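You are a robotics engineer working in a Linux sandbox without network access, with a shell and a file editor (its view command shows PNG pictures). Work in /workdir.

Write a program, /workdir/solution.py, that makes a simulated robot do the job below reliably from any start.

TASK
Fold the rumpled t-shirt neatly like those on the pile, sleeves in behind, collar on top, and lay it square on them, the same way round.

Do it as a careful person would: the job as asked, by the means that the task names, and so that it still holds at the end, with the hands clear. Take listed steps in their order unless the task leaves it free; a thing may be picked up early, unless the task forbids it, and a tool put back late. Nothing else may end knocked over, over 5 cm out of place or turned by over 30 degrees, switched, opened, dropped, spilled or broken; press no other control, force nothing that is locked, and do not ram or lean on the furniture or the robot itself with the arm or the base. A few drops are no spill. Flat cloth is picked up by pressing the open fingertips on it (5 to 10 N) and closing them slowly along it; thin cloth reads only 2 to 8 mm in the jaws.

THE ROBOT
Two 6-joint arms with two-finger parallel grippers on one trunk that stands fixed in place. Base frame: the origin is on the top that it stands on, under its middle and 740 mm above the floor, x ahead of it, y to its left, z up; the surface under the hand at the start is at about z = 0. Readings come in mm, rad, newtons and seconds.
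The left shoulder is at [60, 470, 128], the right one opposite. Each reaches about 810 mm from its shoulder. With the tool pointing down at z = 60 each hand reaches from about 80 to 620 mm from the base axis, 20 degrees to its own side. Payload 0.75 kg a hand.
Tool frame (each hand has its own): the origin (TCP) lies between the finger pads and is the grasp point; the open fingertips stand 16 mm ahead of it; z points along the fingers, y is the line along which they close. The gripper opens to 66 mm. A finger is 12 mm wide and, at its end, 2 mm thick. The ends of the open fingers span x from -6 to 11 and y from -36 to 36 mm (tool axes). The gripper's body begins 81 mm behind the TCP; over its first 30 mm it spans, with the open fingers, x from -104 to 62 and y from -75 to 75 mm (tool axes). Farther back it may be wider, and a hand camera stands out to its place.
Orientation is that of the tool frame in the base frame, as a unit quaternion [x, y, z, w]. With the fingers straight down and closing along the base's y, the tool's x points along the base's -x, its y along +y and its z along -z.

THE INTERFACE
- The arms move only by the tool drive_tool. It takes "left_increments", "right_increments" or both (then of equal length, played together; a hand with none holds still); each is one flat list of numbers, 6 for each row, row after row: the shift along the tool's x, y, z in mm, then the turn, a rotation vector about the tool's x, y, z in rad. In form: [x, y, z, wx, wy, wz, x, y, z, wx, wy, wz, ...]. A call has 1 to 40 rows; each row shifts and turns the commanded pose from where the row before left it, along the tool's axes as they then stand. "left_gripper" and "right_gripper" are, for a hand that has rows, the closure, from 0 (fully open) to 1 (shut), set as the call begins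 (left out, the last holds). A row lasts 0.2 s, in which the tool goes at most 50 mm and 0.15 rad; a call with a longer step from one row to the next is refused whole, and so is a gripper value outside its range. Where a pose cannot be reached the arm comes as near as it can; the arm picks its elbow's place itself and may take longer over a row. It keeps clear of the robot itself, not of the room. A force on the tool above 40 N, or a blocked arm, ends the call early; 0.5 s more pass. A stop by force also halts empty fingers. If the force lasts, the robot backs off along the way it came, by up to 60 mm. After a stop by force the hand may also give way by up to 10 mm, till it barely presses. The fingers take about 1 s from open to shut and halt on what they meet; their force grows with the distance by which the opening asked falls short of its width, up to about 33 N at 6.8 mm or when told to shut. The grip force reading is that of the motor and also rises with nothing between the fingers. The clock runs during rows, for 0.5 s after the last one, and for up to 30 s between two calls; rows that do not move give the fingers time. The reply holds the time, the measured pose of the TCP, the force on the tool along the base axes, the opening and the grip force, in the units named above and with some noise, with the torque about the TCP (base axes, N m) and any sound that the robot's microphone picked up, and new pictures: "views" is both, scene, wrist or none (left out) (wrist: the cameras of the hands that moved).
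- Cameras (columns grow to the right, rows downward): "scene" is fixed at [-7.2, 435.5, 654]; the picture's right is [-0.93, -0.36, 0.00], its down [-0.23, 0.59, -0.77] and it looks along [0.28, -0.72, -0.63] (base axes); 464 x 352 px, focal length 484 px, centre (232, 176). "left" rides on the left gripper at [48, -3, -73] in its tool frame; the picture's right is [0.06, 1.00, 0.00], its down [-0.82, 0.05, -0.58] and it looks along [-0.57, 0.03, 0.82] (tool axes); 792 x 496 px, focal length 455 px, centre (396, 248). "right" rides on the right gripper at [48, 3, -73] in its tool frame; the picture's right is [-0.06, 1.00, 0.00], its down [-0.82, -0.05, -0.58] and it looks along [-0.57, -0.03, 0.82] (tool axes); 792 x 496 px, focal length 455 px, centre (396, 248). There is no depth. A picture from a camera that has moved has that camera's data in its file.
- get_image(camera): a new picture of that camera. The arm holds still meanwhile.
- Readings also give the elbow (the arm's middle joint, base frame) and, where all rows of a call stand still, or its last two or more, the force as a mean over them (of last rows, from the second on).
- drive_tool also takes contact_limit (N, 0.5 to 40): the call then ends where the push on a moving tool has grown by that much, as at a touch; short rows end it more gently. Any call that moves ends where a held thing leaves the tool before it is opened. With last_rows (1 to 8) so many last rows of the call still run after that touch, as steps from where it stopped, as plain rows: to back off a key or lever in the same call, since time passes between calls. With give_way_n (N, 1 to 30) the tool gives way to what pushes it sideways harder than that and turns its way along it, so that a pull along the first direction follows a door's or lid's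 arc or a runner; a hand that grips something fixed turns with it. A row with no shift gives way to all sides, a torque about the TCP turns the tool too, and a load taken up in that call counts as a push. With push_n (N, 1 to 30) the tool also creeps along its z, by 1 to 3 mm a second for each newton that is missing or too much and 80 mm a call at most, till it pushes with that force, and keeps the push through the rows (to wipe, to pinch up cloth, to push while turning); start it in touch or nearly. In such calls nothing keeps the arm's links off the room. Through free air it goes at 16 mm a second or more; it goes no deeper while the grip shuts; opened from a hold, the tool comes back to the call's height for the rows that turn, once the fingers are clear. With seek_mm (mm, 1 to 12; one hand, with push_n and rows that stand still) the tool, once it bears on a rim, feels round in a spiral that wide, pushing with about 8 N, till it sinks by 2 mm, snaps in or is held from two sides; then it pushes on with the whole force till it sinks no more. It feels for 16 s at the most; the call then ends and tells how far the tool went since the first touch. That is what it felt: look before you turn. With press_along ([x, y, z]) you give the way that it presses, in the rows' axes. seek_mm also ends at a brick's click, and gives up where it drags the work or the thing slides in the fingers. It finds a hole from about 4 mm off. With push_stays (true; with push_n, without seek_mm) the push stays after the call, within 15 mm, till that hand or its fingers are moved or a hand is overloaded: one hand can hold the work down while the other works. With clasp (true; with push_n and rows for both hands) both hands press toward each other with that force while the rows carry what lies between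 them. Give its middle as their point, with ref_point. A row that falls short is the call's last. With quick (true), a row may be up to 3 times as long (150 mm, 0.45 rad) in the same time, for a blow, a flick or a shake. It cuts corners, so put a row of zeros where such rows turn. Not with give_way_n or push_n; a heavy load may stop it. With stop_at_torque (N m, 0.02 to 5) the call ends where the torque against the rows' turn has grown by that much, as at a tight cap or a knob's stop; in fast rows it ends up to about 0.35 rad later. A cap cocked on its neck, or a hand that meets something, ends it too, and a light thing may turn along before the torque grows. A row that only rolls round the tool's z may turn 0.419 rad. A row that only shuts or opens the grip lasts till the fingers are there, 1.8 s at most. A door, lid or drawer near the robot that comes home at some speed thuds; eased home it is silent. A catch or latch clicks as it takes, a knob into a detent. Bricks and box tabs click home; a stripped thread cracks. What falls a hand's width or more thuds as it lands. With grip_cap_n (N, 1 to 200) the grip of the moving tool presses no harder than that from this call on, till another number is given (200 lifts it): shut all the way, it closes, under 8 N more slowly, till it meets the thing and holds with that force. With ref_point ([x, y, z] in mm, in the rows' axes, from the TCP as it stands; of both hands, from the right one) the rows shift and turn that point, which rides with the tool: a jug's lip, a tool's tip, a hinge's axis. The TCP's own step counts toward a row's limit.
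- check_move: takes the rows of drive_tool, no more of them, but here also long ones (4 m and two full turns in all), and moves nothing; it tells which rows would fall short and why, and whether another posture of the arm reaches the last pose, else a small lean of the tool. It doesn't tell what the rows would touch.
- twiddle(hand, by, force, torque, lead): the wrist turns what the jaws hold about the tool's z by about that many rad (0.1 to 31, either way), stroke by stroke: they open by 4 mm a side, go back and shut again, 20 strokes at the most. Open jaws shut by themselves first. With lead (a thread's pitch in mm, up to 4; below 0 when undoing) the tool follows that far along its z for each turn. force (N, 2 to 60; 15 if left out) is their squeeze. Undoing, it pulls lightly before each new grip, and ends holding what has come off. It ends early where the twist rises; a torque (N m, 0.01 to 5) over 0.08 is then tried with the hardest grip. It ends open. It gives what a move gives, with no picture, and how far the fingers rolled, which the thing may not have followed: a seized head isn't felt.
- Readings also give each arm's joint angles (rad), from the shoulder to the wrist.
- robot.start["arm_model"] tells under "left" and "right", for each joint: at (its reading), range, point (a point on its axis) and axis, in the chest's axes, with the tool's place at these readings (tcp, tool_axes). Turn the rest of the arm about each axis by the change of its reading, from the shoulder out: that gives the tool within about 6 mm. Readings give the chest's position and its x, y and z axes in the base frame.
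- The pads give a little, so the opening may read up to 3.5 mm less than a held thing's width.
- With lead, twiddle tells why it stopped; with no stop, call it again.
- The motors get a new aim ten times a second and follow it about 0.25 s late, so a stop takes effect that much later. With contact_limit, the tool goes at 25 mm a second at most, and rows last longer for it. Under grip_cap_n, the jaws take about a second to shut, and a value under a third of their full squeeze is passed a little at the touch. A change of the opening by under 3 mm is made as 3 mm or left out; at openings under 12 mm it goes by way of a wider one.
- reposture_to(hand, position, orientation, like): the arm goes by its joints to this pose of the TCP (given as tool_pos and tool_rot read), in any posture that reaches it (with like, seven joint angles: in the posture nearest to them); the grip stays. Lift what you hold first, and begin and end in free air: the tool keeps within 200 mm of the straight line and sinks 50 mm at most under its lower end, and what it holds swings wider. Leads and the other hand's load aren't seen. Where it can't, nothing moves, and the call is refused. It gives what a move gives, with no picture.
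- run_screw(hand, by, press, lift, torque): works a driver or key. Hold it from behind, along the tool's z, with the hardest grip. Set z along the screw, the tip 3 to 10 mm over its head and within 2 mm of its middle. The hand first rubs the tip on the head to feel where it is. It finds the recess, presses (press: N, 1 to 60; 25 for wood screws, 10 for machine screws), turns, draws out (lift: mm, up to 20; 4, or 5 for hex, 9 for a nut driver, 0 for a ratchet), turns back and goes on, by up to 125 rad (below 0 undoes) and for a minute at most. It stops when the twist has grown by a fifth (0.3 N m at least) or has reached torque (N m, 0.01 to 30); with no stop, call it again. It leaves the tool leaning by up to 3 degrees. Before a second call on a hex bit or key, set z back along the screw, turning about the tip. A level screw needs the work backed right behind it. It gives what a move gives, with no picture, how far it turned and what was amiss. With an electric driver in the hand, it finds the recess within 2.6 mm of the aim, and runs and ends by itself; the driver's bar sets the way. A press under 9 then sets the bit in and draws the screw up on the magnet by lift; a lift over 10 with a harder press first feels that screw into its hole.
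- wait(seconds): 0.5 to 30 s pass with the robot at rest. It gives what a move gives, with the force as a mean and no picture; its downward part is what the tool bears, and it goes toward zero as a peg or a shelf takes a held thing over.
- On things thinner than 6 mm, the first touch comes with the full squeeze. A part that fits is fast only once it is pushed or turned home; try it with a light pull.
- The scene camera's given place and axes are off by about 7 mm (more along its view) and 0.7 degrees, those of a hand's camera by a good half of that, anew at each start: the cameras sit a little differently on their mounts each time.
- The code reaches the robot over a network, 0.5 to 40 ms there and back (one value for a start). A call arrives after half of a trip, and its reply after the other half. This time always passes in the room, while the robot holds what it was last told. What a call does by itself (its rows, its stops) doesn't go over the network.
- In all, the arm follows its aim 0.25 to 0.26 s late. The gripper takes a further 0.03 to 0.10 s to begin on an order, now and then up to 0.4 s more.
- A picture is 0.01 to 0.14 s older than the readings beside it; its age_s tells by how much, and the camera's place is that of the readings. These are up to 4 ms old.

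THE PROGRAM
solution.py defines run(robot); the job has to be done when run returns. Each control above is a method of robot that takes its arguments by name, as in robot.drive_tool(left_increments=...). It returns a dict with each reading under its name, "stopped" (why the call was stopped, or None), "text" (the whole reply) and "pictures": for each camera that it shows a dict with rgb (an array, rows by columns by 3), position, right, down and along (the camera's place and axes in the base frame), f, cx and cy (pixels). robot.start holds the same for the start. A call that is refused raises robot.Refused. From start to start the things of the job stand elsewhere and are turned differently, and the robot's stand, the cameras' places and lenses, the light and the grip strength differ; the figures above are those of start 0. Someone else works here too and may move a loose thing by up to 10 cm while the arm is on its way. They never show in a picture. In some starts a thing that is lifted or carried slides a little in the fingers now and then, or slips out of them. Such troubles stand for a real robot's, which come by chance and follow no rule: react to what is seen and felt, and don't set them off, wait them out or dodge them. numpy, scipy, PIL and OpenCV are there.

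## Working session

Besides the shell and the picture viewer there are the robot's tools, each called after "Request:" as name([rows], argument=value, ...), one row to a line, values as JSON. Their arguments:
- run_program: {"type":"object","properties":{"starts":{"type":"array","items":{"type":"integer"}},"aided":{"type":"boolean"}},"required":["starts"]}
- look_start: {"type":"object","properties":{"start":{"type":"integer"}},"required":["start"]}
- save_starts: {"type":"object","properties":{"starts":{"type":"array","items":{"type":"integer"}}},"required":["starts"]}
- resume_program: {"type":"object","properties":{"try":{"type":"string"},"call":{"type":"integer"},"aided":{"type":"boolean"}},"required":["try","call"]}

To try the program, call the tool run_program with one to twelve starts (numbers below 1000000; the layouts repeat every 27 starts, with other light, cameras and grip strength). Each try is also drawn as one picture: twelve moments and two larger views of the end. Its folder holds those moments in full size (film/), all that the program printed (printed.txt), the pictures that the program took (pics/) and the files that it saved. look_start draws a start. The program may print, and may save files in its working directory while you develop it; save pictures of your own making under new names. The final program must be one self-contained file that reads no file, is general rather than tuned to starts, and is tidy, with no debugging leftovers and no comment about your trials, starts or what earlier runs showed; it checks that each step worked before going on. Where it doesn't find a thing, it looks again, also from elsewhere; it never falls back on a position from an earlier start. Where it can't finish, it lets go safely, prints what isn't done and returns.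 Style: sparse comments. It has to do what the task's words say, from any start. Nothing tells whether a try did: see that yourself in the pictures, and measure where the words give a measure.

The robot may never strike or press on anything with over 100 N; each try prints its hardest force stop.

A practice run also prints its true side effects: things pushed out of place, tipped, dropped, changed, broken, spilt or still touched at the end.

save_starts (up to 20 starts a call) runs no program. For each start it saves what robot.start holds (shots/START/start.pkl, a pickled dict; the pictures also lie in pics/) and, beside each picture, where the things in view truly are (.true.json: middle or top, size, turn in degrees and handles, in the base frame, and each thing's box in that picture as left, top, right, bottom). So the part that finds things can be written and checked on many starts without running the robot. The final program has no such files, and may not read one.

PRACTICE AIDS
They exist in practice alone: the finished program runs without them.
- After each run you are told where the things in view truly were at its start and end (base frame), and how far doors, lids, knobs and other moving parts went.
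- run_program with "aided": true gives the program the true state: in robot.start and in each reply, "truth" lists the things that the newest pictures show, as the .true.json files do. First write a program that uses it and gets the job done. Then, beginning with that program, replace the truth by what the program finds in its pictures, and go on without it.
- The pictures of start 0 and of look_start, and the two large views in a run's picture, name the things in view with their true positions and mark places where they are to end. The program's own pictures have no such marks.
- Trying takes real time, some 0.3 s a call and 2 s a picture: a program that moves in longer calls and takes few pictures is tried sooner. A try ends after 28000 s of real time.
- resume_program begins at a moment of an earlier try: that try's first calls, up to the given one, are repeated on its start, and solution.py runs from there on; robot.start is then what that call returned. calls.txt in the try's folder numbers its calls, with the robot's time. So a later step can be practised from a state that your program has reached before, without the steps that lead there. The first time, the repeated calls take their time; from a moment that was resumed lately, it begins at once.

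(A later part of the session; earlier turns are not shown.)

```bash
cd /workdir && sed -n 330,760p solution.py
```

```text
def blobs(mask, least=1):
    """The connected parts of a mask, the largest first."""
    _, labels, stats, _ = cv2.connectedComponentsWithStats(mask.astype(np.uint8))
    areas = stats[1:, cv2.CC_STAT_AREA]
    return [labels == k + 1 for k in np.argsort(-areas) if areas[k] >= least]


def outline(mask):
    contour = max(cv2.findContours(mask.astype(np.uint8), cv2.RETR_EXTERNAL, cv2.CHAIN_APPROX_NONE)[0], key=len)
    return ORIGIN + CELL * contour[:, 0, ::-1]


def filled(points):
    mask = np.zeros(SHAPE, np.uint8)
    cells = (np.asarray(points) - ORIGIN) / CELL
    cv2.fillPoly(mask, [np.round(cells[:, ::-1] * 16).astype(np.int32)], 1, shift=4)
    return mask > 0


def hull_of(mask):
    return filled(cv2.convexHull(GRID[mask].astype(np.float32))[:, 0])


def inward(mask, xy):
    """The way from a point toward the cloth around it."""
    near = GRID[mask & (np.linalg.norm(GRID - xy, axis=2) < 50)]
    return unit(near.mean(0) - xy) if len(near) else np.zeros(2)


def sample(field, points):
    cells = (np.asarray(points, float) - ORIGIN) / CELL
    return ndimage.map_coordinates(field.astype(np.float32), np.moveaxis(np.atleast_2d(cells), -1, 0),
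                                   order=1, mode="nearest")


def depth_in(mask):
    """Distance from the mask's edge in mm, positive inside."""
    inside, outside = (cv2.distanceTransform(m.astype(np.uint8), cv2.DIST_L2, 5) for m in (mask, ~mask))
    return CELL * np.where(mask, inside - 0.5, 0.5 - outside)


class View:
    """A picture with its camera, its pixels sorted into table, cloth and print."""

    def __init__(self, picture, arm=None):
        self.rgb = np.ascontiguousarray(picture["rgb"])
        self.f, self.centre = picture["f"], np.array([picture["cx"], picture["cy"]], float)
        self.told = (np.array(picture["position"], float),
                     np.column_stack([picture["right"], picture["down"], picture["along"]]).astype(float))
        self.arm = arm
        if arm:
            p, R = arm.reading
            self.q = arm.joints(p, R)
            self.mount = (R.T @ (self.told[0] - p), R.T @ self.told[1])
        self.aim(arm.error if arm else np.zeros(6))
        self.sort()

    def aim(self, error):
        shift, turn = error[-6:-3], Rot.from_rotvec(error[-3:]).as_matrix()
        if self.arm:
            p, R = self.arm.pose(self.q + error[:6])
            self.place, self.axes = p + R @ (self.mount[0] + shift), R @ turn @ self.mount[1]
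        else:
            self.place, self.axes = self.told[0] + shift, turn @ self.told[1]

    def sort(self):
        r, g, b = np.moveaxis(np.log(cv2.GaussianBlur(self.rgb.astype(np.float32), (0, 0), 1.0) + 6), -1, 0)
        warm, green, light = r - b, g - (r + b) / 2, np.exp(np.maximum(np.maximum(r, g), b))
        free = ~self.arm.fingers if self.arm and self.arm.fingers is not None else np.ones(r.shape, bool)
        self.cloth = free & (warm > 0.55) & (r - g > 0.12) & (green > -0.08) & (light > 62)
        vivid = free & ((green > 0.3) & (warm < 0.2) | (green < -0.3) & (warm < 0.7)) & (light > 70)
        self.print = grown(grown(vivid, -2), 2)
        self.table = free & (warm < -0.12) & (light > 45) & ~self.print

    def pixels(self, points):
        d = (np.asarray(points, float) - self.place) @ self.axes
        return self.centre + self.f * d[..., :2] / np.maximum(d[..., 2:], 1e-3)

    def ground(self, pixels, z=0.0):
        pixels = np.asarray(pixels, float)
        d = np.concatenate([(pixels - self.centre) / self.f, np.ones(pixels.shape[:-1] + (1,))], -1) @ self.axes.T
        return (self.place + d * ((z - self.place[2]) / d[..., 2:]))[..., :2]

    def plan(self, image, z=0.0):
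        """The image as it would lie on the level z, on the grid."""
        lens = np.array([[self.f, 0, self.centre[0] - 0.5], [0, self.f, self.centre[1] - 0.5], [0, 0, 1]])
        cells = np.column_stack([[0, CELL, 0], [CELL, 0, 0], at(ORIGIN, z) - self.place])
        out = cv2.warpPerspective(image.astype(np.float32), lens @ self.axes.T @ cells, SHAPE[::-1],
                                  flags=cv2.INTER_LINEAR | cv2.WARP_INVERSE_MAP)
        return out > 0.5 if image.dtype == bool else out

    def specks(self):
        """Marks on the table: rows of x, y, pixel column, pixel row and colour."""
        bare = grown(grown(self.table, 5), -9) & ~grown(ndimage.binary_fill_holes(grown(self.cloth, 6)), 2)
        weight = self.plan(bare).astype(np.float32)
        blur = max(0.5, 0.3 * CELL * self.f / self.place[2])
        tone = np.log(self.plan(cv2.GaussianBlur(self.rgb, (0, 0), blur)) + 8) * weight[..., None]
        fine, coarse = (cv2.GaussianBlur(tone, (0, 0), s) / (cv2.GaussianBlur(weight, (0, 0), s)[..., None] + 1e-4)
                        for s in (0.8, 3.0))
        detail = (fine - coarse) * weight[..., None]
        size = np.linalg.norm(detail, axis=2)
        grain = cv2.GaussianBlur(np.minimum(size, 0.06), (0, 0), 9) / (cv2.GaussianBlur(weight, (0, 0), 9) + 1e-4)
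        peaks = (size == ndimage.maximum_filter(size, 5)) & (size > np.maximum(4 * grain, 0.04)) & grown(weight, -2)
        found = []
        for i, j in sorted(zip(*np.nonzero(peaks[3:-3, 3:-3])), key=lambda c: -size[c[0] + 3, c[1] + 3]):
            colour, peak = unit(detail[i + 3, j + 3]), size[i + 3, j + 3]
            spot = np.maximum(detail[i:i + 7, j:j + 7] @ colour / peak - 0.4, 0)
            if max(spot[[0, -1]].max(), spot[:, [0, -1]].max()) < 0.1:
                xy = ORIGIN + CELL * (np.array([i, j]) + ndimage.center_of_mass(spot))
                found.append([*xy, *self.pixels(at(xy, 0)), *colour])
        return np.array(found[:60]).reshape(-1, 7)


def same_specks(a, b):
    """Index pairs of the specks that a small shift and turn lay on each other."""
    za, zb = a[:, 0] + 1j * a[:, 1], b[:, 0] + 1j * b[:, 1]
    i, j = np.nonzero((np.abs(za[:, None] - zb) < 95) & (a[:, 4:] @ b[:, 4:].T > 0.85))
    best = np.zeros(len(i), bool)
    for k in range(len(i)):
        da, db = za[i] - za[i[k]], zb[j] - zb[j[k]]
        turns = db[k:] / (da[k:] + 1e-9)
        turns = turns[(np.abs(da[k:]) > 30) & (np.abs(da[k:]) < 250) & (np.abs(turns - 1) < 0.2)]
        if len(turns):
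            fits = np.abs(turns[:, None] * da - db) < 2.5 + 0.015 * np.abs(da)
            best = max(best, fits[np.argmax(fits.sum(1))], key=np.sum)
    i, j = i[best], j[best]
    return (i, j) if min(len(set(i)), len(set(j))) >= 6 else (i[:0], j[:0])


def calibrate(views, arms):
    """Finds the errors of the joints and cameras that make the views agree; returns the agreeing specks of each arm."""
    marks = [view.specks() for view in views]
    links = [(m, n, marks[m][i, 2:4], marks[n][j, 2:4]) for m in range(len(views)) for n in range(m)
             for i, j in [same_specks(marks[m], marks[n])] if len(i)]
    if not links:
        return [0] * len(arms)
    hand = np.r_[np.radians([1, 0.7, 0.7, 2.5, 2, 2]), [3.0] * 3, np.radians([0.35] * 3)]
    spread = np.r_[hand, hand, [5.0] * 3, np.radians([0.5] * 3)]
    part = {arms[0]: slice(0, 12), arms[1]: slice(12, 24), None: slice(24, 30)}

    def gaps(x):
        for view in views:
            view.aim((x * spread)[part[view.arm]])
        return np.concatenate([views[m].ground(a) - views[n].ground(b) for m, n, a, b in links])

    def misfit(x, scale):
        apart = gaps(x)
        square = (apart ** 2).sum(1, keepdims=True) + 1e-9
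        return np.r_[(apart * np.sqrt(np.log1p(square / scale ** 2) / square)).ravel(), x]

    x = np.zeros(30)
    for scale in (12.0, 4.0, 1.5):
        x = optimize.least_squares(misfit, x, args=(scale,), max_nfev=12).x
    agree = np.linalg.norm(gaps(x), axis=1) < 3
    for arm in arms:
        arm.correct((x * spread)[part[arm]])
    seen_by = [(views[m].arm, views[n].arm) for m, n, specks, _ in links for _ in specks]
    return [sum(arm in pair for pair in itertools.compress(seen_by, agree)) for arm in arms]


def find_fingers(views):
    """The pixels of a hand's camera that its open fingers hide."""
    light = np.max([cv2.GaussianBlur(view.rgb[..., 2], (0, 0), 2) for view in views], axis=0)
    hidden = ~np.any([view.table & (view.rgb[..., 2] > 70) for view in views], axis=0) & (light < 110)
    hidden[:hidden.shape[0] // 6] = False
    return grown(grown(grown(hidden, -3), 18), -11)


def footprint(views, z=4.0, wall=1e3):
    """Where some view sees cloth on the level z, and none the table."""
    cloth = np.any([view.plan(view.cloth | view.print, z) for view in views], axis=0)
    table = np.any([view.plan(view.table, z) for view in views], axis=0)
    mask = grown(grown(cloth & ~table & (GRID[..., 0] < wall), 2), -2)
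    return grown(grown(ndimage.binary_fill_holes(mask), -1), 1)


def find_table(views):
    """Where the table ends ahead, to the left and to the right."""
    table = np.any([view.plan(view.table) for view in views], axis=0)
    ahead = np.percentile(np.where(table, GRID[..., 0], 0).max(0)[130:480], 40)
    left, right = (k * np.percentile(np.where(table, k * GRID[..., 1], 0).max(1)[70:300], 70) for k in (1, -1))
    return float(ahead), float(left), float(right)


class Slab:
    """A flat rectangle: its middle, the heading of its collar end, its length, width and height."""

    def __init__(self, centre, yaw, length, width, top=0.0):
        self.centre, self.yaw, self.length, self.width, self.top = np.array(centre), yaw, length, width, top

    def place(self, along, across=0.0):
        return self.centre + along * ray(self.yaw) + across * ray(self.yaw + QUARTER)

    def local(self, points):
        return (np.asarray(points) - self.centre) @ rz(self.yaw)[:2, :2]

    def outside(self, points):
        return np.linalg.norm(np.maximum(np.abs(self.local(points)) - (self.length / 2, self.width / 2), 0), axis=-1)

    def corners(self, margin=0.0):
        return np.array([self.place(a * (self.length / 2 + margin), b * (self.width / 2 + margin))
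                         for a, b in ((1, 1), (1, -1), (-1, -1), (-1, 1))])


def fit_slab(mask, seed, yaw):
    """The rectangle that the edges of the mask around the seed follow."""
    slab = Slab(seed, yaw, 120.0, 120.0)
    steps = np.arange(0.0, 220.0)

    def reach(starts, way):
        inside = sample(mask, np.array(starts)[:, None] + steps[:, None] * ray(slab.yaw + way)) > 0.5
        return np.argmin(inside, axis=1)

    for _ in range(4):
        along = np.linspace(-0.38, 0.3, 25) * slab.length
        left, right = (reach([slab.place(a) for a in along], way) for way in (QUARTER, -QUARTER))
        pairs = [(i, j) for i in range(25) for j in range(i + 8, 25)]
        slope = np.median([(edge[j] - edge[i]) / (along[j] - along[i]) for edge in (left, -right) for i, j in pairs])
        starts = [slab.place(0, c) for c in np.linspace(-0.35, 0.35, 25) * slab.width]
        ahead, behind = np.percentile(reach(starts, 0), 85), np.percentile(reach(starts, math.pi), 70)
        left, right = np.median(left - slope * along), np.median(right + slope * along)
        slab = Slab(slab.place((ahead - behind) / 2, (left - right) / 2), slab.yaw + math.atan(slope),
                    ahead + behind, left + right)
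    return slab


def find_print(views, wall, near=None, top=None):
    """The print nearest to a place, or else the largest, as a slab; its parallax gives its height if none is given."""
    def marks(z):
        return np.sum([view.plan(view.print, z) for view in views], axis=0) * (GRID[..., 0] < wall - 10)

    parts = blobs(grown(grown(marks(top or 45.0) > 0, 14), -14), 600)
    if near is not None:
        parts = sorted(parts, key=lambda part: np.linalg.norm(GRID[part].mean(0) - near))
    if not parts:
        return None
    area = grown(parts[0], 12)
    levels = np.arange(10.0, 126.0, 3.0)
    top = top or float(max(levels, key=lambda z: (marks(z)[area] ** 2).sum() / (marks(z)[area].sum() + 1)))
    solid = grown(grown(grown(marks(top) > 0, 3), -7), 4) & area
    points = GRID[hull_of(solid if solid.any() else parts[0])]
    spreads, axes = np.linalg.eigh(np.cov(points.T))
    return Slab(points.mean(0), heading(axes[:, 0]), *np.sqrt(12 * spreads), top)


def find_pile(views, wall, near=None, top=None):
    """The top shirt of the pile; its print lies nearer to the fold than to the collar."""
    patch = find_print(views, wall, near, top)
    if patch is None:
        return None
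    mask = footprint(views, patch.top, wall) | filled(patch.corners())
    slab = fit_slab(mask, patch.centre, patch.yaw)
    if slab.local(patch.centre)[0] > 0:
        slab = fit_slab(mask, patch.centre, patch.yaw + math.pi)
    slab.yaw, slab.top = wrap(slab.yaw), patch.top
    return slab if 0.45 < slab.length / LENGTH < 0.6 and 0.7 < slab.width / slab.length < 0.95 else None


def tip_toward(mask, score, inset=18.0):
    """A grip point just inside the outline's best-scoring point, and the heading in which that tip points."""
    edge = outline(mask)
    tip = edge[np.argmax(ndimage.gaussian_filter1d(score(edge), 2, mode="wrap"))]
    points = GRID[mask]
    way = unit(tip - points[np.linalg.norm(points - tip, axis=1) < 45].mean(0))
    return tip - inset * way, heading(way)


# Half of a flat t-shirt as (across, along from the hem): hem, armpit, cuff's corners, shoulder, collar's corner.
HALF = np.array([(155, 0), (160, 250), (195, 240), (235, 318), (135, 378), (57, 425)], float)
SLEEVELESS = np.array([(155, 0), (140, 250), (137, 290), (133, 335), (128, 382), (57, 425)], float)
PATTERNS = [np.vstack([[(0, 0)], right, [(0, 410)], left[::-1] * (-1, 1)])
            for right, left in ((HALF, HALF), (HALF, SLEEVELESS), (SLEEVELESS, HALF))]
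LENGTH = HALF[-1, 1]
# Corners of a pattern; those of its other side have the negative index.
HEM, CUFF, SHOULDER, COLLAR = 1, 4, 5, 6


def normal(v):
    """The vector turned a quarter to the right."""
    return np.array([v[1], -v[0]])


def along_edges(corners, count):
    shares = (np.arange(count) / count)[None, :, None]
    return (corners[:, None] * (1 - shares) + np.roll(corners, -1, 0)[:, None] * shares).reshape(-1, 2)


def distance_to(points, corners):
    edges = np.roll(corners, -1, 0) - corners
    d = points[:, None] - corners
    share = np.clip((d * edges).sum(2) / ((edges ** 2).sum(1) + 1e-9), 0, 1)
    return np.linalg.norm(d - share[..., None] * edges, axis=2).min(1)


class Shirt:
    """The pattern laid on an outline, first as it is, then bent to follow it."""

    def __init__(self, mask):
        depth, edge, middle = depth_in(mask), outline(mask)[::5], GRID[mask].mean(0)
        self.mask = mask

        def placed(pose, pattern):
            return pose[:2] + (pattern - (0, 205)) @ rz(math.pi / 2 - pose[2])[:2, :2]

        def gaps(corners):
            return np.r_[sample(depth, along_edges(corners, 6)), distance_to(edge, corners)]

        starts = sorted(((np.r_[middle, a], pattern) for a in np.arange(0, 6.28, 0.2) for pattern in PATTERNS),
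                        key=lambda start: np.abs(gaps(placed(*start))).mean())
        fits = [(optimize.least_squares(lambda pose: gaps(placed(pose, pattern)), pose, loss="soft_l1", f_scale=5,
                                        x_scale=(1, 1, 0.005), max_nfev=15), pattern) for pose, pattern in starts[:6]]
        rigid, self.pattern = min(fits, key=lambda fit: fit[0].cost)
        self.ideal = placed(rigid.x, self.pattern)
        self.cover = mask.sum() * CELL ** 2 / cv2.contourArea(self.pattern.astype(np.float32))

        def bent(x):
            shift = x.reshape(-1, 2)
            return np.r_[gaps(self.ideal + shift), 0.1 * x, 0.3 * (shift - np.roll(shift, 1, 0)).ravel()]

        x = optimize.least_squares(bent, np.zeros(self.pattern.size), loss="soft_l1", f_scale=5, max_nfev=15).x
        self.corners = self.ideal + x.reshape(-1, 2)
        self.misfit = float(np.sqrt((gaps(self.corners) ** 2).mean()))
        self.strain = np.linalg.norm(x.reshape(-1, 2), axis=1)
        self.hem = (self.corners[HEM] + self.corners[-HEM]) / 2
        self.top = (self.corners[COLLAR] + self.corners[-COLLAR]) / 2
        self.axis = unit(self.top - self.hem)
        self.length = float(np.linalg.norm(self.top - self.hem))

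    def has_sleeve(self, side):
        return abs(self.pattern[side * CUFF, 0]) > HALF[0, 0]

    def is_open(self):
        return self.cover > 0.78 and self.misfit < 14 and self.strain[[COLLAR, -COLLAR, HEM, -HEM]].mean() < 45

    def is_flat(self, ease=0):
        """Smooth and true, but for a sleeve on the near side that may lie beneath. Each step of ease allows more."""
        true = self.strain[[COLLAR, -COLLAR, SHOULDER, HEM]].max() < (22 if self.has_sleeve(-1) else 35) + 2 * ease
        full = min(self.cover, self.length / LENGTH) > 0.987 - 0.008 * ease
        return true and full and self.has_sleeve(1) and self.misfit < 3.2 + 0.3 * ease

    def on_edge(self, corner, toward, distance):
        """The point of the outline that lies so far from one corner toward another."""
        xy = self.corners[corner] + distance * unit(self.corners[toward] - self.corners[corner])
        edge = outline(self.mask)
        return edge[np.argmin(np.linalg.norm(edge - xy, axis=1))]


def find_sides(mask):
    """Side seams in the outline, the best first: hem corner, cuff's corner, heading of the seam, outward way."""
    edge = outline(mask)
    hull = np.sort(cv2.convexHull(edge.astype(np.float32), returnPoints=False).ravel())
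    found = []
    for first, last in zip(hull, np.r_[hull[1:], hull[0] + len(edge)]):
        for start, end, way in ((first, last, 1), (last, first, -1)):
            run = edge[np.arange(start - 60 * way, end + 90 * way, way) % len(edge)]
            bay = run[60:-89]
            if len(bay) < 40:
                continue
            chord = unit(bay[-1] - bay[0])
            depth = np.abs((bay - bay[0]) @ normal(chord))
            notch = int(np.argmax(depth))
            seam = unit(bay[notch] - bay[0])
            out = normal(seam) * np.sign(normal(seam) @ chord)
            before = run[:60 + notch // 2]
            hem = before[np.argmax(before @ (0.8 * out - seam))]
            after = run[60 + notch:]
            cuff = after[np.argmax(after @ (out + 0.35 * seam))]
            length, sleeve = np.linalg.norm(bay[notch] - hem), cuff - bay[notch]
            crooked = np.abs((bay[:notch + 1] - hem) @ normal(unit(bay[notch] - hem))).max()
            error = np.array([(length - 230) / 60, (sleeve @ out - 72) / 38, (sleeve @ seam - 62) / 48, crooked / 30])
            if depth[notch] > 35 and np.abs(error).max() < 1:
                found.append((np.linalg.norm(error), hem, cuff, unit(bay[notch] - hem), out))
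    return [side[1:] for side in sorted(found, key=lambda side: side[0])]


def tip_scores(mask, cuffs, drawn):
    """Scores for the outline's points, each for one tip to try; a shirt drawn out in vain is taken another way."""
    middle = GRID[mask].mean(0)
    nearest = [lambda edge, cuff=cuff: -np.linalg.norm(edge - cuff, axis=1) for cuff in cuffs]
    farthest = [lambda edge: np.linalg.norm(edge - middle, axis=1) + 0.2 * (edge - middle) @ ray(-0.7)]
    outermost = [lambda edge, way=way: edge @ ray(way) for way in (math.pi + 0.4 * math.sin(drawn - 1), QUARTER, 0.0)]
    return nearest * (drawn % 3 < 2) + farthest * (drawn % 2 == 0) + outermost


def find_strip(mask, axis):
    """The rectangle of a shirt whose sides are folded in, and its widths from the far end to the collar."""
    points = GRID[mask]
    for _ in range(4):
        along, across = points @ axis, points @ normal(axis)
        rows = np.array([(a, row.min(), row.max()) for a in np.linspace(along.min() + 30, along.max() - 55, 14)
                         for row in [across[np.abs(along - a) < 5]]])
        turned, axis = axis, unit(axis + np.polyfit(rows[:, 0], rows[:, 1:].mean(1), 1)[0] * normal(axis))
    middle, widths = np.median(rows[:, 1:].mean(1)), rows[:, 2] - rows[:, 1] + CELL
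    width = float(np.median(widths))
    start = np.median([along[np.abs(across - middle - c) < 5].min() for c in np.linspace(-0.3, 0.3, 7) * width])
    end = np.percentile(along, 99.8)
    return Slab(turned * (start + end) / 2 + normal(turned) * middle, heading(turned), end - start, width), widths


def between(steps, spacing):
    """The steps, each a mark for every hand, with more put in so that no hand goes farther than the spacing."""
    out = steps[:1]
    for a, b in zip(steps, steps[1:]):
        n = 1 + int(max(np.linalg.norm((b[arm] - a[arm]) * (1, 1, 1, 120, 120, 120)) for arm in a) / spacing)
        out += [{arm: a[arm] + (b[arm] - a[arm]) * k / n for arm in a} for k in range(1, n + 1)]
    return out


def first_possible(attempt, options):
    trouble = Trouble("there is no way to take the shirt")
    for option in options:
        try:
            return attempt(option)
        except Trouble as error:
            trouble = error
    raise trouble


class Eyes(Rig):
    """Looking with the hands' cameras."""

    def __init__(self, robot):
        super().__init__(robot)
        self.wall = self.left_end = self.right_end = self.pile = None
        self.views, self.mask, self.print, self.unseen = [], None, None, None

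    def travel(self, goals, **options):
        """Takes empty hands to poses in free air, by way of places farther apart if they would meet."""
        def drawn_back(arm, pose):
```

```bash
cd /workdir && sed -n 760,1100p solution.py
```

```text
        def drawn_back(arm, pose):
            away = max(0.0, min(120.0, np.linalg.norm(pose[0][:2] - arm.shoulder[:2]) - 330))
            return pose[0] + at(-away * ray(arm.bearing(pose[0])), 20), pose[1]

        def route(arm, leave, arrive):
            here = (arm.p, arm.R)
            if arm not in goals:
                return [here, here]
            stops = [here] + [drawn_back(arm, here)] * leave + [drawn_back(arm, goals[arm])] * arrive + [goals[arm]]
            return [pose for a, b in zip(stops, stops[1:]) for pose in arm.swing(a, b)]

        for arm in goals:
            if arm.adrift:
                self.anchor(arm)
        routes = []
        for leave, arrive in ((0, 0), (0, 1), (1, 0), (1, 1)):
            paths = {arm: route(arm, leave, arrive) for arm in self.arms}
            even = [resample(way, np.linspace(0, len(way) - 1, 25)) for way in paths.values()]
            gaps = [gap(dict(zip(paths, poses))) for poses in zip(*even)]
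            routes.append((min(gaps), paths))
            if min(gaps) > min(30, gaps[0] - 3, gaps[-1] - 3):
                break
        room, paths = max(routes, key=lambda option: option[0])
        expect(room > min(-10, gaps[0] - 3), "the hands are in each other's way")
        arrived = self.move({arm: paths[arm] for arm in goals}, step=80, turn=0.25, quick=True, **options)
        expect(not self.last["stopped"], "a hand met something on its way")
        return arrived

    def overhead(self, arm, xy, height=520.0, back=40.0):
        """A pose from which the hand's camera, rolled to the top, looks down on xy."""
        bearing = -arm.side * min(-arm.side * arm.bearing(xy), arm.SWING - 0.04)
        reach = np.linalg.norm(xy - arm.shoulder[:2])
        for back, roll in itertools.product(np.arange(back, 500.0, 20.0), (2.92, 2.8)):
            lean = 0.6 + math.atan2(back - 40, height + 90)
            pose = (at(arm.shoulder[:2] + (reach - back) * ray(bearing), height),
                    tool_axes(bearing + roll * arm.side, lean, bearing))
            if arm.reaches(*pose):
                return pose
        return self.parked(arm)

    def upright(self, arm, xy, z):
        return pose_of(settle({arm: mark(xy, z, arm.bearing(xy))})[0][arm])

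    def parked(self, arm):
        bearing = -0.1 * arm.side
        return at(arm.shoulder[:2] + 330 * ray(bearing), 400), tool_axes(bearing + 2.92 * arm.side, 0.6, bearing)

    def park(self, *arms):
        self.travel({arm: self.parked(arm) for arm in arms or self.arms}, grip=0.0)

    def shoot(self, goals):
        self.travel(goals, rest=2, grip=0.0, views="wrist")
        return [View(self.last["pictures"][arm.name], arm) for arm in goals]

    def tour(self, shift):
        """Pictures of the table from high up with the hands rolled over, and from low down with them upright."""
        def poses(pose, *spots):
            return {arm: pose(arm, np.add(spot[:2], shift), spot[2]) for arm, spot in zip(self.arms, spots)}

        views = []
        self.park()
        for spots in (((400, 330, 500), (250, -30, 520)), ((330, 170, 520), (300, -230, 520)),
                      ((250, -20, 520), (420, -380, 480))):
            views += self.shoot(poses(self.overhead, *spots))
        self.travel(poses(self.overhead, (380, 300, 400), (380, -300, 400)))
        for spots in (((300, 260, 265), (330, -60, 185)), ((330, 80, 185), (300, -260, 265))):
            views += self.shoot(poses(self.upright, *spots))
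        return views

    def survey(self):
        """Sets the cameras right by the marks on the table, and finds the table's end and the pile."""
        scene, views = View(self.robot.start["pictures"]["scene"]), []
        for shift in ((0, 0), (50, -40), (-30, 50)):
            self.views = self.tour(shift)
            views += self.views
            for arm in self.arms:
                own = [view for view in views if view.arm is arm]
                arm.view, arm.fingers = own[-1], find_fingers(own)
                arm.blind = grown(np.pad(arm.fingers[1:-1, 1:-1], 1, constant_values=True), 12)
            for view in views:
                view.sort()
            agreeing = calibrate([scene] + views, self.arms)
            self.wall, self.left_end, self.right_end = find_table(views)
            self.left.wall = self.right.wall = self.wall
            self.note_pile(find_pile(self.views, self.wall))
            if self.pile and min(agreeing) >= 80:
                return
        expect(self.pile, "the pile is not to be seen")

    def note_pile(self, pile):
        self.pile = self.left.pile = self.right.pile = pile

    def sight(self, arm, pose, points):
        """The hand's camera at the pose, and how steeply it would look on each point: 0 if not at all."""
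        view = copy.copy(arm.view)
        view.q = arm.joints(*pose) - arm.error[:6]
        view.aim(arm.error)
        column, row = np.clip(view.pixels(points), 0, np.array(arm.blind.shape[::-1]) - 1).astype(int).T
        rays = view.place - points
        return view.place, rays[:, 2] / np.linalg.norm(rays, axis=1) * ~arm.blind[row, column]

    def look(self, area):
        """A picture by each hand, from the poses that show the area best."""
        points = np.array([at(area.place(a * area.length, b * area.width), area.top)
                           for a, b in itertools.product(np.linspace(-0.5, 0.5, 5), repeat=2)])
        options = []
        for arm in self.arms:
            poses = [self.overhead(arm, area.centre + shift, height, back)
                     for shift in itertools.product((-90, 0, 90), repeat=2)
                     for height, back in ((500, 40), (500, 140), (500, 240), (400, 40))]
            options.append([(pose, arm.balls(*pose), *self.sight(arm, pose, points)) for pose in poses])

        def worth(pair):
            steep = [own[3] * ~hides(other[1], own[2], points) for own, other in (pair, pair[::-1])]
            room = gap({arm: option[0] for arm, option in zip(self.arms, pair)})
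            best, second = np.max(steep, axis=0), np.min(steep, axis=0)
            return best.mean() + 0.3 * second.mean() + 2 * (best > 0).mean() + min(room - 60, 0) / 50

        best = max(itertools.product(*options), key=worth)
        return self.shoot({arm: option[0] for arm, option in zip(self.arms, best)})

    def look_at_pile(self, size=300):
        return self.look(Slab(self.pile.centre, self.pile.yaw, size, size, self.pile.top))

    def locate_pile(self):
        """Finds the pile again near its last place; returns the pictures of it."""
        views = []
        for size in (300, 480):
            views += self.look_at_pile(size)
            pile = find_pile(views, self.wall, self.pile.centre, self.pile.top)
            if pile and (size > 300 or np.linalg.norm(pile.centre - self.pile.centre) < 10):
                self.note_pile(pile)
                return views
        raise Trouble("the pile is not to be seen")

    def pile_moved(self):
        table = np.any([view.plan(view.table, self.pile.top) for view in self.views], axis=0)
        return any((grown(part, -5) & filled(self.pile.corners(-8))).sum() > 30 for part in blobs(table, 2500))

    def shirt(self, z=4.0):
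        """Where the last pictures show the shirt on the table; notes its print, and edges that they leave unseen."""
        cloth, table, vivid = (np.zeros(SHAPE, bool) for _ in range(3))
        corners = self.pile.corners(10)
        for view in self.views:
            shadow = view.ground(view.pixels([at(c, self.pile.top) for c in corners]), z)
            hidden = filled(cv2.convexHull(np.vstack([shadow, corners]).astype(np.float32))[:, 0])
            cloth |= view.plan(view.cloth, z) & ~hidden
            vivid |= view.plan(view.print, z) & ~hidden
            table |= view.plan(view.table, z)
        x, y = np.moveaxis(GRID, -1, 0)
        within = (x < self.wall - 8) & (y < self.left_end - 4) & (y > self.right_end + 4)
        mask = grown(grown((cloth | vivid) & ~table & within, 2), -2)
        parts = blobs(grown(grown(ndimage.binary_fill_holes(mask), -2), 2), 2000)
        if not parts:
            return None
        self.mask = parts[0]
        holes = blobs(grown(grown(grown(grown(self.mask, 40), -40) & ~grown(cloth, 1), -3), 4), 300)
        self.print = next((hole for hole in holes if (hole & vivid).sum() > 200), None)
        if self.print is not None:
            self.mask = ndimage.binary_fill_holes(self.mask | self.print & hull_of(self.mask))
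        self.unseen = grown(self.mask, 1) & ~self.mask & ~grown(table, 5) & grown(within, -6)
        return self.mask

    def find(self, area=None):
        """Looks for the shirt in the area, then elsewhere, and once more where its edge was out of sight."""
        areas = [Slab((self.wall - 250, y), QUARTER, 520, 460, 4.0) for y in (220.0, 430.0, -250.0)]
        level = area.top if area else 4.0
        for area in [area] * bool(area) + areas:
            self.views = self.look(area)
            if self.pile_moved():
                self.locate_pile()
            if self.shirt(level) is not None:
                if self.unseen.sum() > 20:
                    self.views += self.look(Slab(GRID[self.unseen].mean(0), 0.0, 240, 240, level))
                    self.shirt(level)
                return self.mask
        raise Trouble("the shirt is not to be seen")


class Hands(Eyes):
    """Pinching, carrying and letting go."""

    def __init__(self, robot):
        super().__init__(robot)
        self.holding = []

    def plan(self, ways, spacing=110):
        """Steps that the arms can follow. A way starts with its pinch, whose yaw lies along the ridge it raises."""
        steps = between([dict(zip(ways, marks)) for marks in zip(*ways.values())], spacing)

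        def turned(step, rolls):
            return {arm: step[arm] + (0, 0, 0, roll, 0, 0) for arm, roll in zip(ways, rolls)}

        def rolls_of(arm):
            ridge, bearing = ways[arm][0][3], arm.bearing(ways[arm][0])
            return [0.0] if arm in self.holding else [bearing - ridge + wrap(ridge + k - bearing) for k in (0, math.pi)]

        def follow(option):
            path = [option[2]]
            for step in steps[1:]:
                path.append(settle(turned(step, option[1]), path[-1][1]))
            return [step[0] for step in path]

        options = []
        for rolls in itertools.product(*map(rolls_of, ways)):
            with contextlib.suppress(Trouble):
                first = settle(turned(steps[0], rolls), level=True)
                options.append((first[2] + settle(turned(steps[-1], rolls))[2], rolls, first))
        return first_possible(follow, sorted(options, key=lambda option: option[0]))

    def reachable(self, step):
        """The step, if the hands can get there with their fingers one way round or the other."""
        settle({arm: mark(m, m[2], arm.bearing(m) + wrap(2 * (m[3] - arm.bearing(m))) / 2, m[4:])
                for arm, m in step.items()})
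        return step

    def hover(self, marks, opening):
        """Brings the free hands over their marks, and returns them."""
        above = settle({arm: m + (0, 0, 70, 0, 0, 0) for arm, m in marks.items()})[0]
        arms = [arm for arm in marks if arm not in self.holding]
        goals = {arm: pose_of(above[arm]) for arm in arms}
        if not self.travel(goals, grip=1 - opening / 66):
            self.park(*arms)
            expect(self.travel(goals, grip=1 - opening / 66), "the hands cannot get over the shirt")
        self.holding += arms
        return arms

    def press(self, marks, push):
        """Lets the fingertips sink till they rest on the cloth with about that force."""
        poses = {arm: pose_of(m) for arm, m in marks.items()}
        self.move({arm: [(p - 9 * R[:, 2], R)] for arm, (p, R) in poses.items()}, step=35)
        for rows in (5, 2, 3, 3, 3):
            heights = [arm.pos[2] for arm in marks]
            self.hold(marks, rows, push_n=push)
            if rows < 5 and all(z - arm.pos[2] < 1.5 and arm.force < push + 10 for z, arm in zip(heights, marks)):
                break

    def pinch(self, marks, opening=36.0, force=6.0):
        """Presses the open fingertips on the cloth and closes them along it. True if every hand holds some."""
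        arms = self.hover(marks, opening)
        for inset, push in ((0, force), (7, 10), (15, 10)):
            if inset:
                self.move({arm: [(arm.p - 35 * arm.R[:, 2], arm.R)] for arm in arms}, step=35)
                self.hold(arms, 1, grip=1 - opening / 66)
            self.press({arm: marks[arm] + mark(inset * inward(self.mask, marks[arm][:2]), 0) for arm in arms}, push)
            self.hold(arms, 2, grip=1.0, push_n=push)
            arms = [arm for arm in arms if not arm.loaded()]
            if not arms:
                break
        return self.holds()

    def slide(self, steps, opening=56.0, push=5.0):
        """Presses the open fingertips on the cloth and moves it over the table."""
        self.hover(steps[0], opening)
        self.press(steps[0], push)
        fine = between(steps, 35)[1:]
        self.move({arm: [pose_of(step[arm] + mark((0, 0), arm.mark()[2] - steps[0][arm][2])) for step in fine]
                   for arm in steps[0]}, step=20, turn=0.1, push_n=push)
        self.release(opening)

    def holds(self):
        return all(arm.loaded() for arm in self.holding)

    def as_held(self, steps, pull=3.0):
        """The steps after a pinch, with the hands as far apart as it left them, and each pulling a little more."""
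        def line(step):
            return unit(step[self.left][:2] - step[self.right][:2])

        off = {arm: (arm.tips() - steps[0][arm][:3])[:2] @ line(steps[0]) + arm.side * pull for arm in self.arms}
        return [{arm: step[arm] + mark(off[arm] * line(step), 0) for arm in self.arms} for step in steps[1:]]

    def carry(self, steps, step=45.0, **options):
        """Follows the steps from where the hands are, past any that fall short. True if they still hold the cloth."""
        fine, stops = between([{arm: arm.mark() for arm in steps[0]}] + list(steps), 35)[1:], 0
        while fine:
            paths = {arm: [pose_of(marks[arm]) for marks in fine] for arm in steps[0]}
            if self.move(paths, step=step, turn=0.14, **options):
                break
            stops += bool(self.last["stopped"])
            if stops > 1 or not self.holds():
                return False
            apart = sum(np.linalg.norm([p - arm.pos for p, _ in way], axis=1) for arm, way in paths.items())
            fine = fine[np.argmin(apart) + 2:]
        return self.holds()

    def release(self, opening=28.0, keep=()):
        arms, self.holding = [arm for arm in self.holding if arm not in keep], list(keep)
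        if arms:
            self.hold(arms, 1, grip=1 - opening / 66)
            self.carry([settle({arm: arm.mark() + np.r_[up * UP - back * arm.R[:, 2], 0, 0, 0] for arm in arms},
                               strict=False)[0] for up, back in ((12, 20), (70, 45))])

    def set_down(self):
        """Lowers whatever the hands still hold on to the table and lets go."""
        loaded = [arm for arm in self.holding if arm.loaded() and arm.p[2] > 90]
        if loaded:
            self.release(keep=loaded)
            marks = {arm: arm.mark() for arm in loaded}
            shift = (350, 280 if loaded == [self.left] else 120) - np.mean([m[:2] for m in marks.values()], axis=0)
            with contextlib.suppress(Trouble):
                for arm in set(self.arms) - set(loaded):
                    self.park(arm)
                self.carry(first_possible(self.plan, (
                    {arm: [m, mark(m[:2] + share * shift / 2, m[2], m[3]), mark(m[:2] + share * shift, 45, m[3])]
                     for arm, m in marks.items()} for share in (1, 0.5, 0)))[1:])
        self.release()

    def handle(self, steps, opening=36.0, step=45.0, loose=28.0):
        """Pinches, carries and lets go. True if the cloth was held all the way."""
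        if self.pinch(steps[0], opening) and self.carry(steps[1:], step):
            self.release(loose)
            return True
        self.set_down()
        return False


class Job(Hands):
    """The shirt is spread, folded at both sides, turned, folded across and laid on the pile."""

    def __init__(self, robot):
        super().__init__(robot)
        self.slack, self.flaws, self.stacked = 1.0, [], False

    def check(self, error, tolerance, trouble):
        expect(np.abs(error).max() <= tolerance * self.slack, trouble)
        if np.abs(error).max() > tolerance:
            self.flaws.append(trouble)

    def clear_of_pile(self, near, far):
        """The least y at which the table is free between two values of x."""
        edge = along_edges(self.pile.corners(15), 20)
        return max([-200.0, *edge[(edge[:, 0] > near) & (edge[:, 0] < far), 1]])

    def fetch(self, xy, z=0.0):
        """Brings the shirt to the middle of the table with one hand."""
        def way(arm):
            start, end = arm.bearing(xy), arm.bearing((380, 170))
            return self.plan({arm: [mark(xy, z, start), mark(xy, 400, start), mark((320, 110), 380, end),
                                    mark((380, 170), 60, end)]})

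        steps = first_possible(way, sorted(self.arms, key=lambda arm: np.linalg.norm(xy - arm.shoulder[:2])))
```

```bash
cd /workdir && sed -n 1100,1390p solution.py
```

```text
        steps = first_possible(way, sorted(self.arms, key=lambda arm: np.linalg.norm(xy - arm.shoulder[:2])))
        self.park()
        return self.handle(steps)

    def draw_out(self, mask, scores):
        """Lifts the shirt by a tip and trails it out; its far tip is then a corner, and both are laid down taut."""
        left, right = self.arms

        def trail(score):
            xy, ridge = tip_toward(mask, score, 20)
            turn = wrap(1.2 - ridge)
            return self.plan({left: [mark(place, z, ridge + share * turn) for place, z, share in (
                (xy, 0, 0), (xy, 190, 0), ((320, 100), 570, 0.3), ((255, 10), 545, 0.5), ((262, 30), 490, 0.6),
                ((365, 290), 240, 1), ((460, min(535, self.left_end - 45)), 35, 1))]})

        try:
            steps = first_possible(trail, scores)
        except Trouble:
            return self.fetch(GRID.reshape(-1, 2)[np.argmax(depth_in(mask))])
        self.travel({right: self.overhead(right, np.array([350.0, -300.0]), 480)})
        if not (self.pinch(steps[0]) and self.carry(steps[1:])):
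            return self.set_down()
        self.views = self.shoot({right: self.overhead(right, np.array([310, 180]))})
        mask, held = self.shirt(), left.mark()
        if mask is None:
            return self.set_down()
        xy, ridge = tip_toward(mask, lambda edge: np.linalg.norm(edge - held[:2], axis=1))
        span, turn = min(np.linalg.norm(xy - held[:2]) + 25, 490), wrap(-QUARTER - ridge)
        ways = {left: [held], right: [mark(xy, 0, ridge)]}
        for x, y, z, slew in ((320, 200, 185, -0.2), (270, 150, 385, -0.25), (240, 160, 295, -0.3),
                              (360, 190, 155, -0.15), (470, 210, 12, 0)):
            half = ray(QUARTER + slew) * span / 2
            ways[left].append(mark((x, y) + half, z, held[3] + 0.3 + slew))
            ways[right].append(mark((x, y) - half, z, ridge + turn + slew))
        return self.handle(self.plan(ways))

    def lay_flat(self, grips, across, span, seam, way, lean=0.0):
        """Steps that hang the shirt from its top and its hem and draw it down on the table, collar to the left.

        The grips lie so far across from the shirt's middle line; way is the sense along x in which it is drawn."""
        turn, drop = wrap(QUARTER - seam), across[0] + 245
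        centre = min(410.0, self.wall - across[0] - 35) if way > 0 else self.wall - 305
        y = max(15.0, self.clear_of_pile(centre - 160, centre + 160) + 30)

        def swung(far):
            ways = {arm: [mark(xy, 0, seam), mark(xy, 120, seam)] for arm, xy in zip(self.arms, grips)}
            for x, z, share in ((-60, drop + 10, 0.5), (-far, drop, -0.5), (97 - far, drop - 85, 0.2),
                                (across[0] - 35, 32, 0.8), (across[0], 7, 1)):
                lead, back = share * (across[0] - across[1]), (-way * lean * (z < 40), 0)
                upper = (centre + way * x, y + math.sqrt(span ** 2 - lead ** 2))
                ways[self.left].append(mark(upper, z, seam + turn, back))
                ways[self.right].append(mark((centre + way * (x - lead), y), z, seam + turn, back))
            return self.plan(ways)

        self.reachable({arm: mark(xy, 0, seam) for arm, xy in zip(self.arms, grips)})
        return first_possible(swung, [far for far in (272, 255, 235, 210) if centre - way * far > 80])

    def hang_by_cuff(self, side):
        """Steps that lay the shirt out on its back by a cuff and the hem's corner below it."""
        hem, cuff, seam, out = side
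        grips = cuff - 14 * out - 13 * seam, hem - 13 * out + 15 * seam
        span = np.clip(np.linalg.norm(grips[0] - grips[1]) + 12, 290, 305)
        way = np.sign(out @ normal(seam)) * (-1 if self.print is None else 1)
        return self.lay_flat(grips, (221, 142), span, heading(seam), way)

    def hang_by_shoulder(self, shirt, side):
        """Steps that lay the shirt out smooth on its back by a shoulder and the hem's corner below it."""
        out = side * normal(shirt.axis)
        grips = (shirt.on_edge(side * SHOULDER, side * COLLAR, 12) - 22 * shirt.axis - 4 * out,
                 shirt.on_edge(side * HEM, -side * HEM, 22) + 16 * shirt.axis)
        return self.lay_flat(grips, (120, 133), 358, heading(shirt.axis), side * (-1 if self.print is None else 1))

    def spread(self, mask):
        """Gets the shirt to lie flat on its back, collar to the left."""
        drawn = nearly = 0
        for _ in range(16):
            shirt, front_up = Shirt(mask), self.print is not None
            if front_up and shirt.axis[1] > 0.8 and shirt.is_flat(5):
                if shirt.is_flat(nearly):
                    return shirt
                nearly += 1
            sides = find_sides(mask) if shirt.cover > 0.45 else []
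            doubt = {k: shirt.strain[k * HEM] + 0.5 * shirt.strain[k * SHOULDER] - 60 * shirt.has_sleeve(k)
                     + 12 * k * front_up for k in (1, -1)}
            holds = [(self.hang_by_shoulder, shirt, side) for side in sorted(doubt, key=doubt.get) if shirt.is_open()]
            holds += [(self.hang_by_cuff, side) for side in sorted(sides, key=lambda side: side[3][0])]
            try:
                self.handle(first_possible(lambda hold: hold[0](*hold[1:]), holds))
                drawn = 0
            except Trouble:
                self.set_down()
                with contextlib.suppress(Trouble):
                    self.draw_out(mask, tip_scores(mask, [side[1] for side in sides], drawn))
                self.set_down()
                drawn += 1
            mask = self.find()
        raise Trouble("the shirt does not lie flat")

    def fold_first(self, shirt):
        """Lifts the shirt along the far side's fold, so that this side drops behind, and lays it down on its front."""
        line = self.pile.width / 2 + 4
        shoulder = shirt.on_edge(COLLAR, SHOULDER, (line - HALF[-1, 0]) * 1.17) - 22 * shirt.axis
        hem = shirt.on_edge(HEM, -HEM, HALF[0, 0] - line) + 16 * shirt.axis
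        steps = self.lay_flat((shoulder, hem), (line, line), 376, heading(shoulder - hem), -1, 0.4)
        expect(self.handle(steps, 46), "the shirt slipped while its first side was folded")

    def fold_second(self, mask):
        """Lays the other side over the back, by its cuff and its hem's corner."""
        expect(self.print is None, "the shirt did not turn on to its front")
        edge, points, axis = outline(mask), GRID[mask], ray(QUARTER)
        for _ in range(2):
            along, across = points @ axis, points @ normal(axis)
            rows = np.array([(a, across[np.abs(along - a) < 5].min())
                             for a in np.linspace(along.min() + 40, along.max() - 70, 12)])
            slope, crease = np.polyfit(*rows.T, 1)
            out, axis = normal(axis), unit(axis + slope * normal(axis))
        cuff = edge[np.argmax(edge @ (out + 0.35 * axis))] - 11 * out - 17 * axis
        hem = edge[np.argmax(edge @ (out - axis))] - 12 * out + 15 * axis
        ways, flaps = {}, []
        for arm, xy, less, end, up in ((self.left, cuff, 14, 36, 0), (self.right, hem, 13, 27, 8)):
            flap = xy @ out - (crease + slope * xy @ axis) - (self.pile.width - less)
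            ways[arm] = [mark(xy - (flap - 16) * (1 - math.cos(s)) * out + up * s / math.pi * axis,
                              0.68 * flap * math.sin(s) + end * math.sqrt(s / math.pi), heading(axis),
                              0.75 * s / math.pi * out) for s in np.linspace(0, math.pi, 7)]
            flaps.append(flap)
        self.check(rows[:, 1] - slope * rows[:, 0] - crease, 10, "the first fold is crooked")
        self.check(flaps[0] - (HALF[CUFF - 1, 0] - self.pile.width / 2 + 7), 28, "the second sleeve does not lie flat")
        self.check(flaps[1] - (HALF[0, 0] - self.pile.width / 2 - 6), 22, "the hem does not lie flat")
        expect(self.handle(self.plan(ways), 32, 24), "the shirt slipped while its second side was folded")

    def strip_place(self):
        """Where both hands can reach both ends of the shirt once its sides are folded in."""
        strip = Slab((min(335.0, self.wall - 286), 100.0), 2.85, LENGTH, self.pile.width)
        while self.pile.outside(along_edges(strip.corners(), 12)).min() < 40:
            strip.centre[1] += 5
        return strip

    def turn_strip(self, mask, strip, place):
        """Slides the strip round by its two ends."""
        local = strip.local(GRID[mask])
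        spine = local[np.abs(local[:, 1]) < 7, 0]
        ways = {self.left: [], self.right: []}
        for share in np.linspace(0, 1, 7):
            slab = Slab(strip.centre + share * (place.centre - strip.centre),
                        strip.yaw + share * wrap(place.yaw - strip.yaw), 0, 0)
            ways[self.left].append(mark(slab.place(spine.max() - 18 + 4 * share), 0, slab.yaw))
            ways[self.right].append(mark(slab.place(spine.min() + 20 - 4 * share), 4, slab.yaw))
        self.slide(self.plan(ways))

    def align_strip(self):
        """Checks the strip and turns it till its hem points ahead; returns its mask and rectangle."""
        area, place = Slab((self.wall - 290, 210.0), QUARTER, 500, 300, 10.0), self.strip_place()
        for _ in range(4):
            mask = self.find(area)
            axis = np.linalg.eigh(np.cov(GRID[mask].T))[1][:, 1]
            strip, widths = find_strip(mask, axis * np.sign(axis @ ray((QUARTER + place.yaw) / 2)))
            self.check(strip.length - LENGTH, 22, "the folded sides are bunched up")
            self.check(widths - (self.pile.width - 10), 26, "the sides are not folded straight")
            if abs(wrap(strip.yaw - place.yaw)) < 0.2 and np.linalg.norm(strip.centre - place.centre) < 35:
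                return mask, strip
            self.turn_strip(mask, strip, place)
            area = Slab(place.centre, place.yaw, 490, 260, 10.0)
        raise Trouble("the shirt cannot be turned")

    def edges(self, mask, slab, along):
        """How far to the left of the slab's middle line the edge on each hand's side lies."""
        local = slab.local(GRID[mask])
        return dict(zip(self.arms, np.percentile(local[np.abs(local[:, 0] - along) < 10, 1], (99.5, 0.5))))

    def astride(self, sides, slab, along, z, lean=0.7, turn=0.0):
        """A mark for each hand at its edge of the slab. The hands lean inward; a turn of 1 turns the cloth over."""
        return {arm: mark(slab.place(along, across), z, slab.yaw + arm.side * turn * math.pi,
                          -arm.side * lean * ray(slab.yaw + QUARTER)) for arm, across in sides.items()}

    def fold_across(self, mask, strip):
        """Rolls the shoulders over on to the hem: low, so that the sleeves stay in, but clear of the lower half."""
        base = Slab(strip.centre, wrap(strip.yaw + math.pi), strip.length, strip.width)
        start, end = 55 - strip.length / 2, strip.length / 2 + 3
        sides = {arm: across - arm.side * 12 for arm, across in self.edges(mask, base, start).items()}
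        middle = np.mean([*sides.values()])
        path = [self.astride(sides, base, start, 6, 0.2)]
        for share, z, turn in ((0.03, 32, 0.1), (0.1, 58, 0.27), (0.2, 70, 0.5), (0.32, 75, 0.75), (0.45, 80, 1),
                               (0.7, 90, 1), (0.87, 96, 1), (0.97, 70, 1), (1, 38, 1)):
            path.append(self.astride({arm: across - share * middle for arm, across in sides.items()}, base,
                                     start + share * (end - start), z, 0.75, turn))
        steps = self.plan({arm: [step[arm] for step in path] for arm in self.arms})
        expect(self.pinch(steps[0], 42, 9), "the shoulders cannot be pinched")
        steps = self.as_held(steps)
        late = len(steps) * 2 // 3
        expect(self.carry(steps[:late], 30) and self.carry(steps[late:], 25), "the shirt slipped in the last fold")
        self.release(32)

    def stack(self, mask, packet, under, hem):
        """Takes the packet by both edges at the shoulders, all layers together, and lays it on the pile."""
        pile, along = self.pile, min(packet.length / 2 - 55, packet.local(hem)[0] - 22)
        outer, lower = self.edges(mask, packet, along), self.edges(under, packet, along)
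        sides = {arm: arm.side * (min(arm.side * outer[arm], arm.side * lower[arm]) - 11) for arm in self.arms}
        held, high = functools.partial(self.astride, sides), pile.top + 205
        first = first_possible(self.reachable, [held(pile, k - packet.length / 2, high) for k in range(24, 100, 12)])
        last = first_possible(self.reachable, [held(pile, along - k, pile.top + 32) for k in range(5, 65, 8)])
        start, end = (pile.local(step[self.left][:2])[0] for step in (first, last))
        midway = Slab((packet.centre + pile.centre) / 2, (packet.yaw + pile.yaw) / 2, 0, 0)
        path = [held(packet, along, 8, 0.15), held(packet, along - 3, 50, 0.5), held(packet, along - 20, 100),
                held(packet, along - 85, high), held(midway, 0, high), first, held(pile, start + 3, pile.top + 165),
                held(pile, start + 15, pile.top + 125), held(pile, end - 22, pile.top + 72),
                held(pile, end + 3, pile.top + 50), last]
        steps = self.plan({arm: [step[arm] for step in path] for arm in self.arms}, 65)
        expect(self.pinch(steps[0], 48, 10), "the folded shirt cannot be pinched")
        steps = self.as_held(steps)
        lift = min(i for i, step in enumerate(steps) if step[self.left][2] > 99) + 1
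        over = max(i for i, step in enumerate(steps) if step[self.left][2] > high - 1) + 1
        for part, speed in ((steps[:lift], 25), (steps[lift:over], 35), (steps[over:], 22)):
            if not self.carry(part, speed):
                self.set_down()
                patch = find_print(self.look_at_pile(), self.wall, pile.centre)
                self.stacked = not patch or pile.outside(patch.centre) > 0 or patch.top > pile.top + 8
                raise Trouble("the folded shirt slipped on its way to the pile")
        self.release(40)
        self.stacked = True

    def inspect(self, before, packet, patch):
        """Checks the shirt on the pile by its print, and by what it adds to the pile's outline."""
        pile = self.pile
        after = self.look_at_pile()
        laid = find_print(after, self.wall, pile.centre)
        expect(laid and laid.top > pile.top + 8, "the shirt does not lie on the pile")
        bare = np.any([view.plan(view.table, pile.top + 15) for view in before], axis=0)
        added = grown(grown(footprint(after, pile.top + 15, self.wall) & bare, -2), 2) & filled(pile.corners(120))
        local = pile.local(GRID[added | filled(pile.corners())])
        ahead, left, behind, right = np.r_[local.max(0), -local.min(0)] - np.tile((pile.length, pile.width), 2) / 2
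        self.check(pile.local(laid.centre) - packet.local(patch.centre), 22, "the shirt lies off the pile's middle")
        self.check(wrap(2 * (laid.yaw - pile.yaw - patch.yaw + packet.yaw)) / 2, 0.2, "the shirt lies askew")
        self.check([ahead, left, right], 28, "the shirt hangs over the pile's edge")
        self.check(left + right, 45, "the shirt is wider than the pile")
        self.check(behind, 15, "something sticks out at the shirt's fold")

    def fold(self, mask):
        shirt = self.spread(mask)
        self.locate_pile()
        self.fold_first(shirt)
        self.fold_second(self.find())
        under, strip = self.align_strip()
        self.fold_across(under, strip)
        before = self.locate_pile()
        mask = self.find(Slab(strip.place(-125), strip.yaw, 290, 260, 20.0))
        packet, widths = find_strip(mask, -ray(strip.yaw))
        patch = find_print(self.views, self.wall, packet.centre)
        expect(self.print is not None and patch, "the shirt's front is not on top")
        self.check(packet.length - self.pile.length - 10, 20, "the folded shirt has not the pile's length")
        self.check(widths - self.pile.width - 8, 27, "the folded shirt has not the pile's width")
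        self.check(packet.local(patch.centre)[1] + 6, 20, "the collar is not in the middle")
        self.stack(mask, packet, under, strip.place(-strip.length / 2))
        self.inspect(before, packet, patch)

    def attempt(self):
        self.set_down()
        mask, self.flaws = None, []
        if self.pile is None:
            self.survey()
            mask = self.shirt()
        if self.stacked:
            self.stacked = not self.fetch(self.pile.centre, self.pile.top + 15)
            expect(not self.stacked, "the shirt cannot be taken off the pile")
        self.fold(self.find() if mask is None else mask)

    def run(self):
        """Folds the shirt afresh till all checks pass, in the end less strictly. Returns what is still amiss."""
        for self.slack in (1.0, 1.0, 1.1, 1.2, 1.4, 3.0):
            try:
                self.attempt()
                break
            except (Trouble, self.robot.Refused, ValueError, IndexError, cv2.error) as error:
                self.flaws.append(str(error))
        return self.flaws


def run(robot):
    job = Job(robot)
    try:
        flaws = job.run()
    finally:
        for step in (job.set_down, job.park):
            with contextlib.suppress(Trouble, robot.Refused):
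                step()
    if flaws:
        print("Not done: " + "; ".join(dict.fromkeys(flaws)) + ".")
    else:
        print("The shirt lies folded on the pile.")
```

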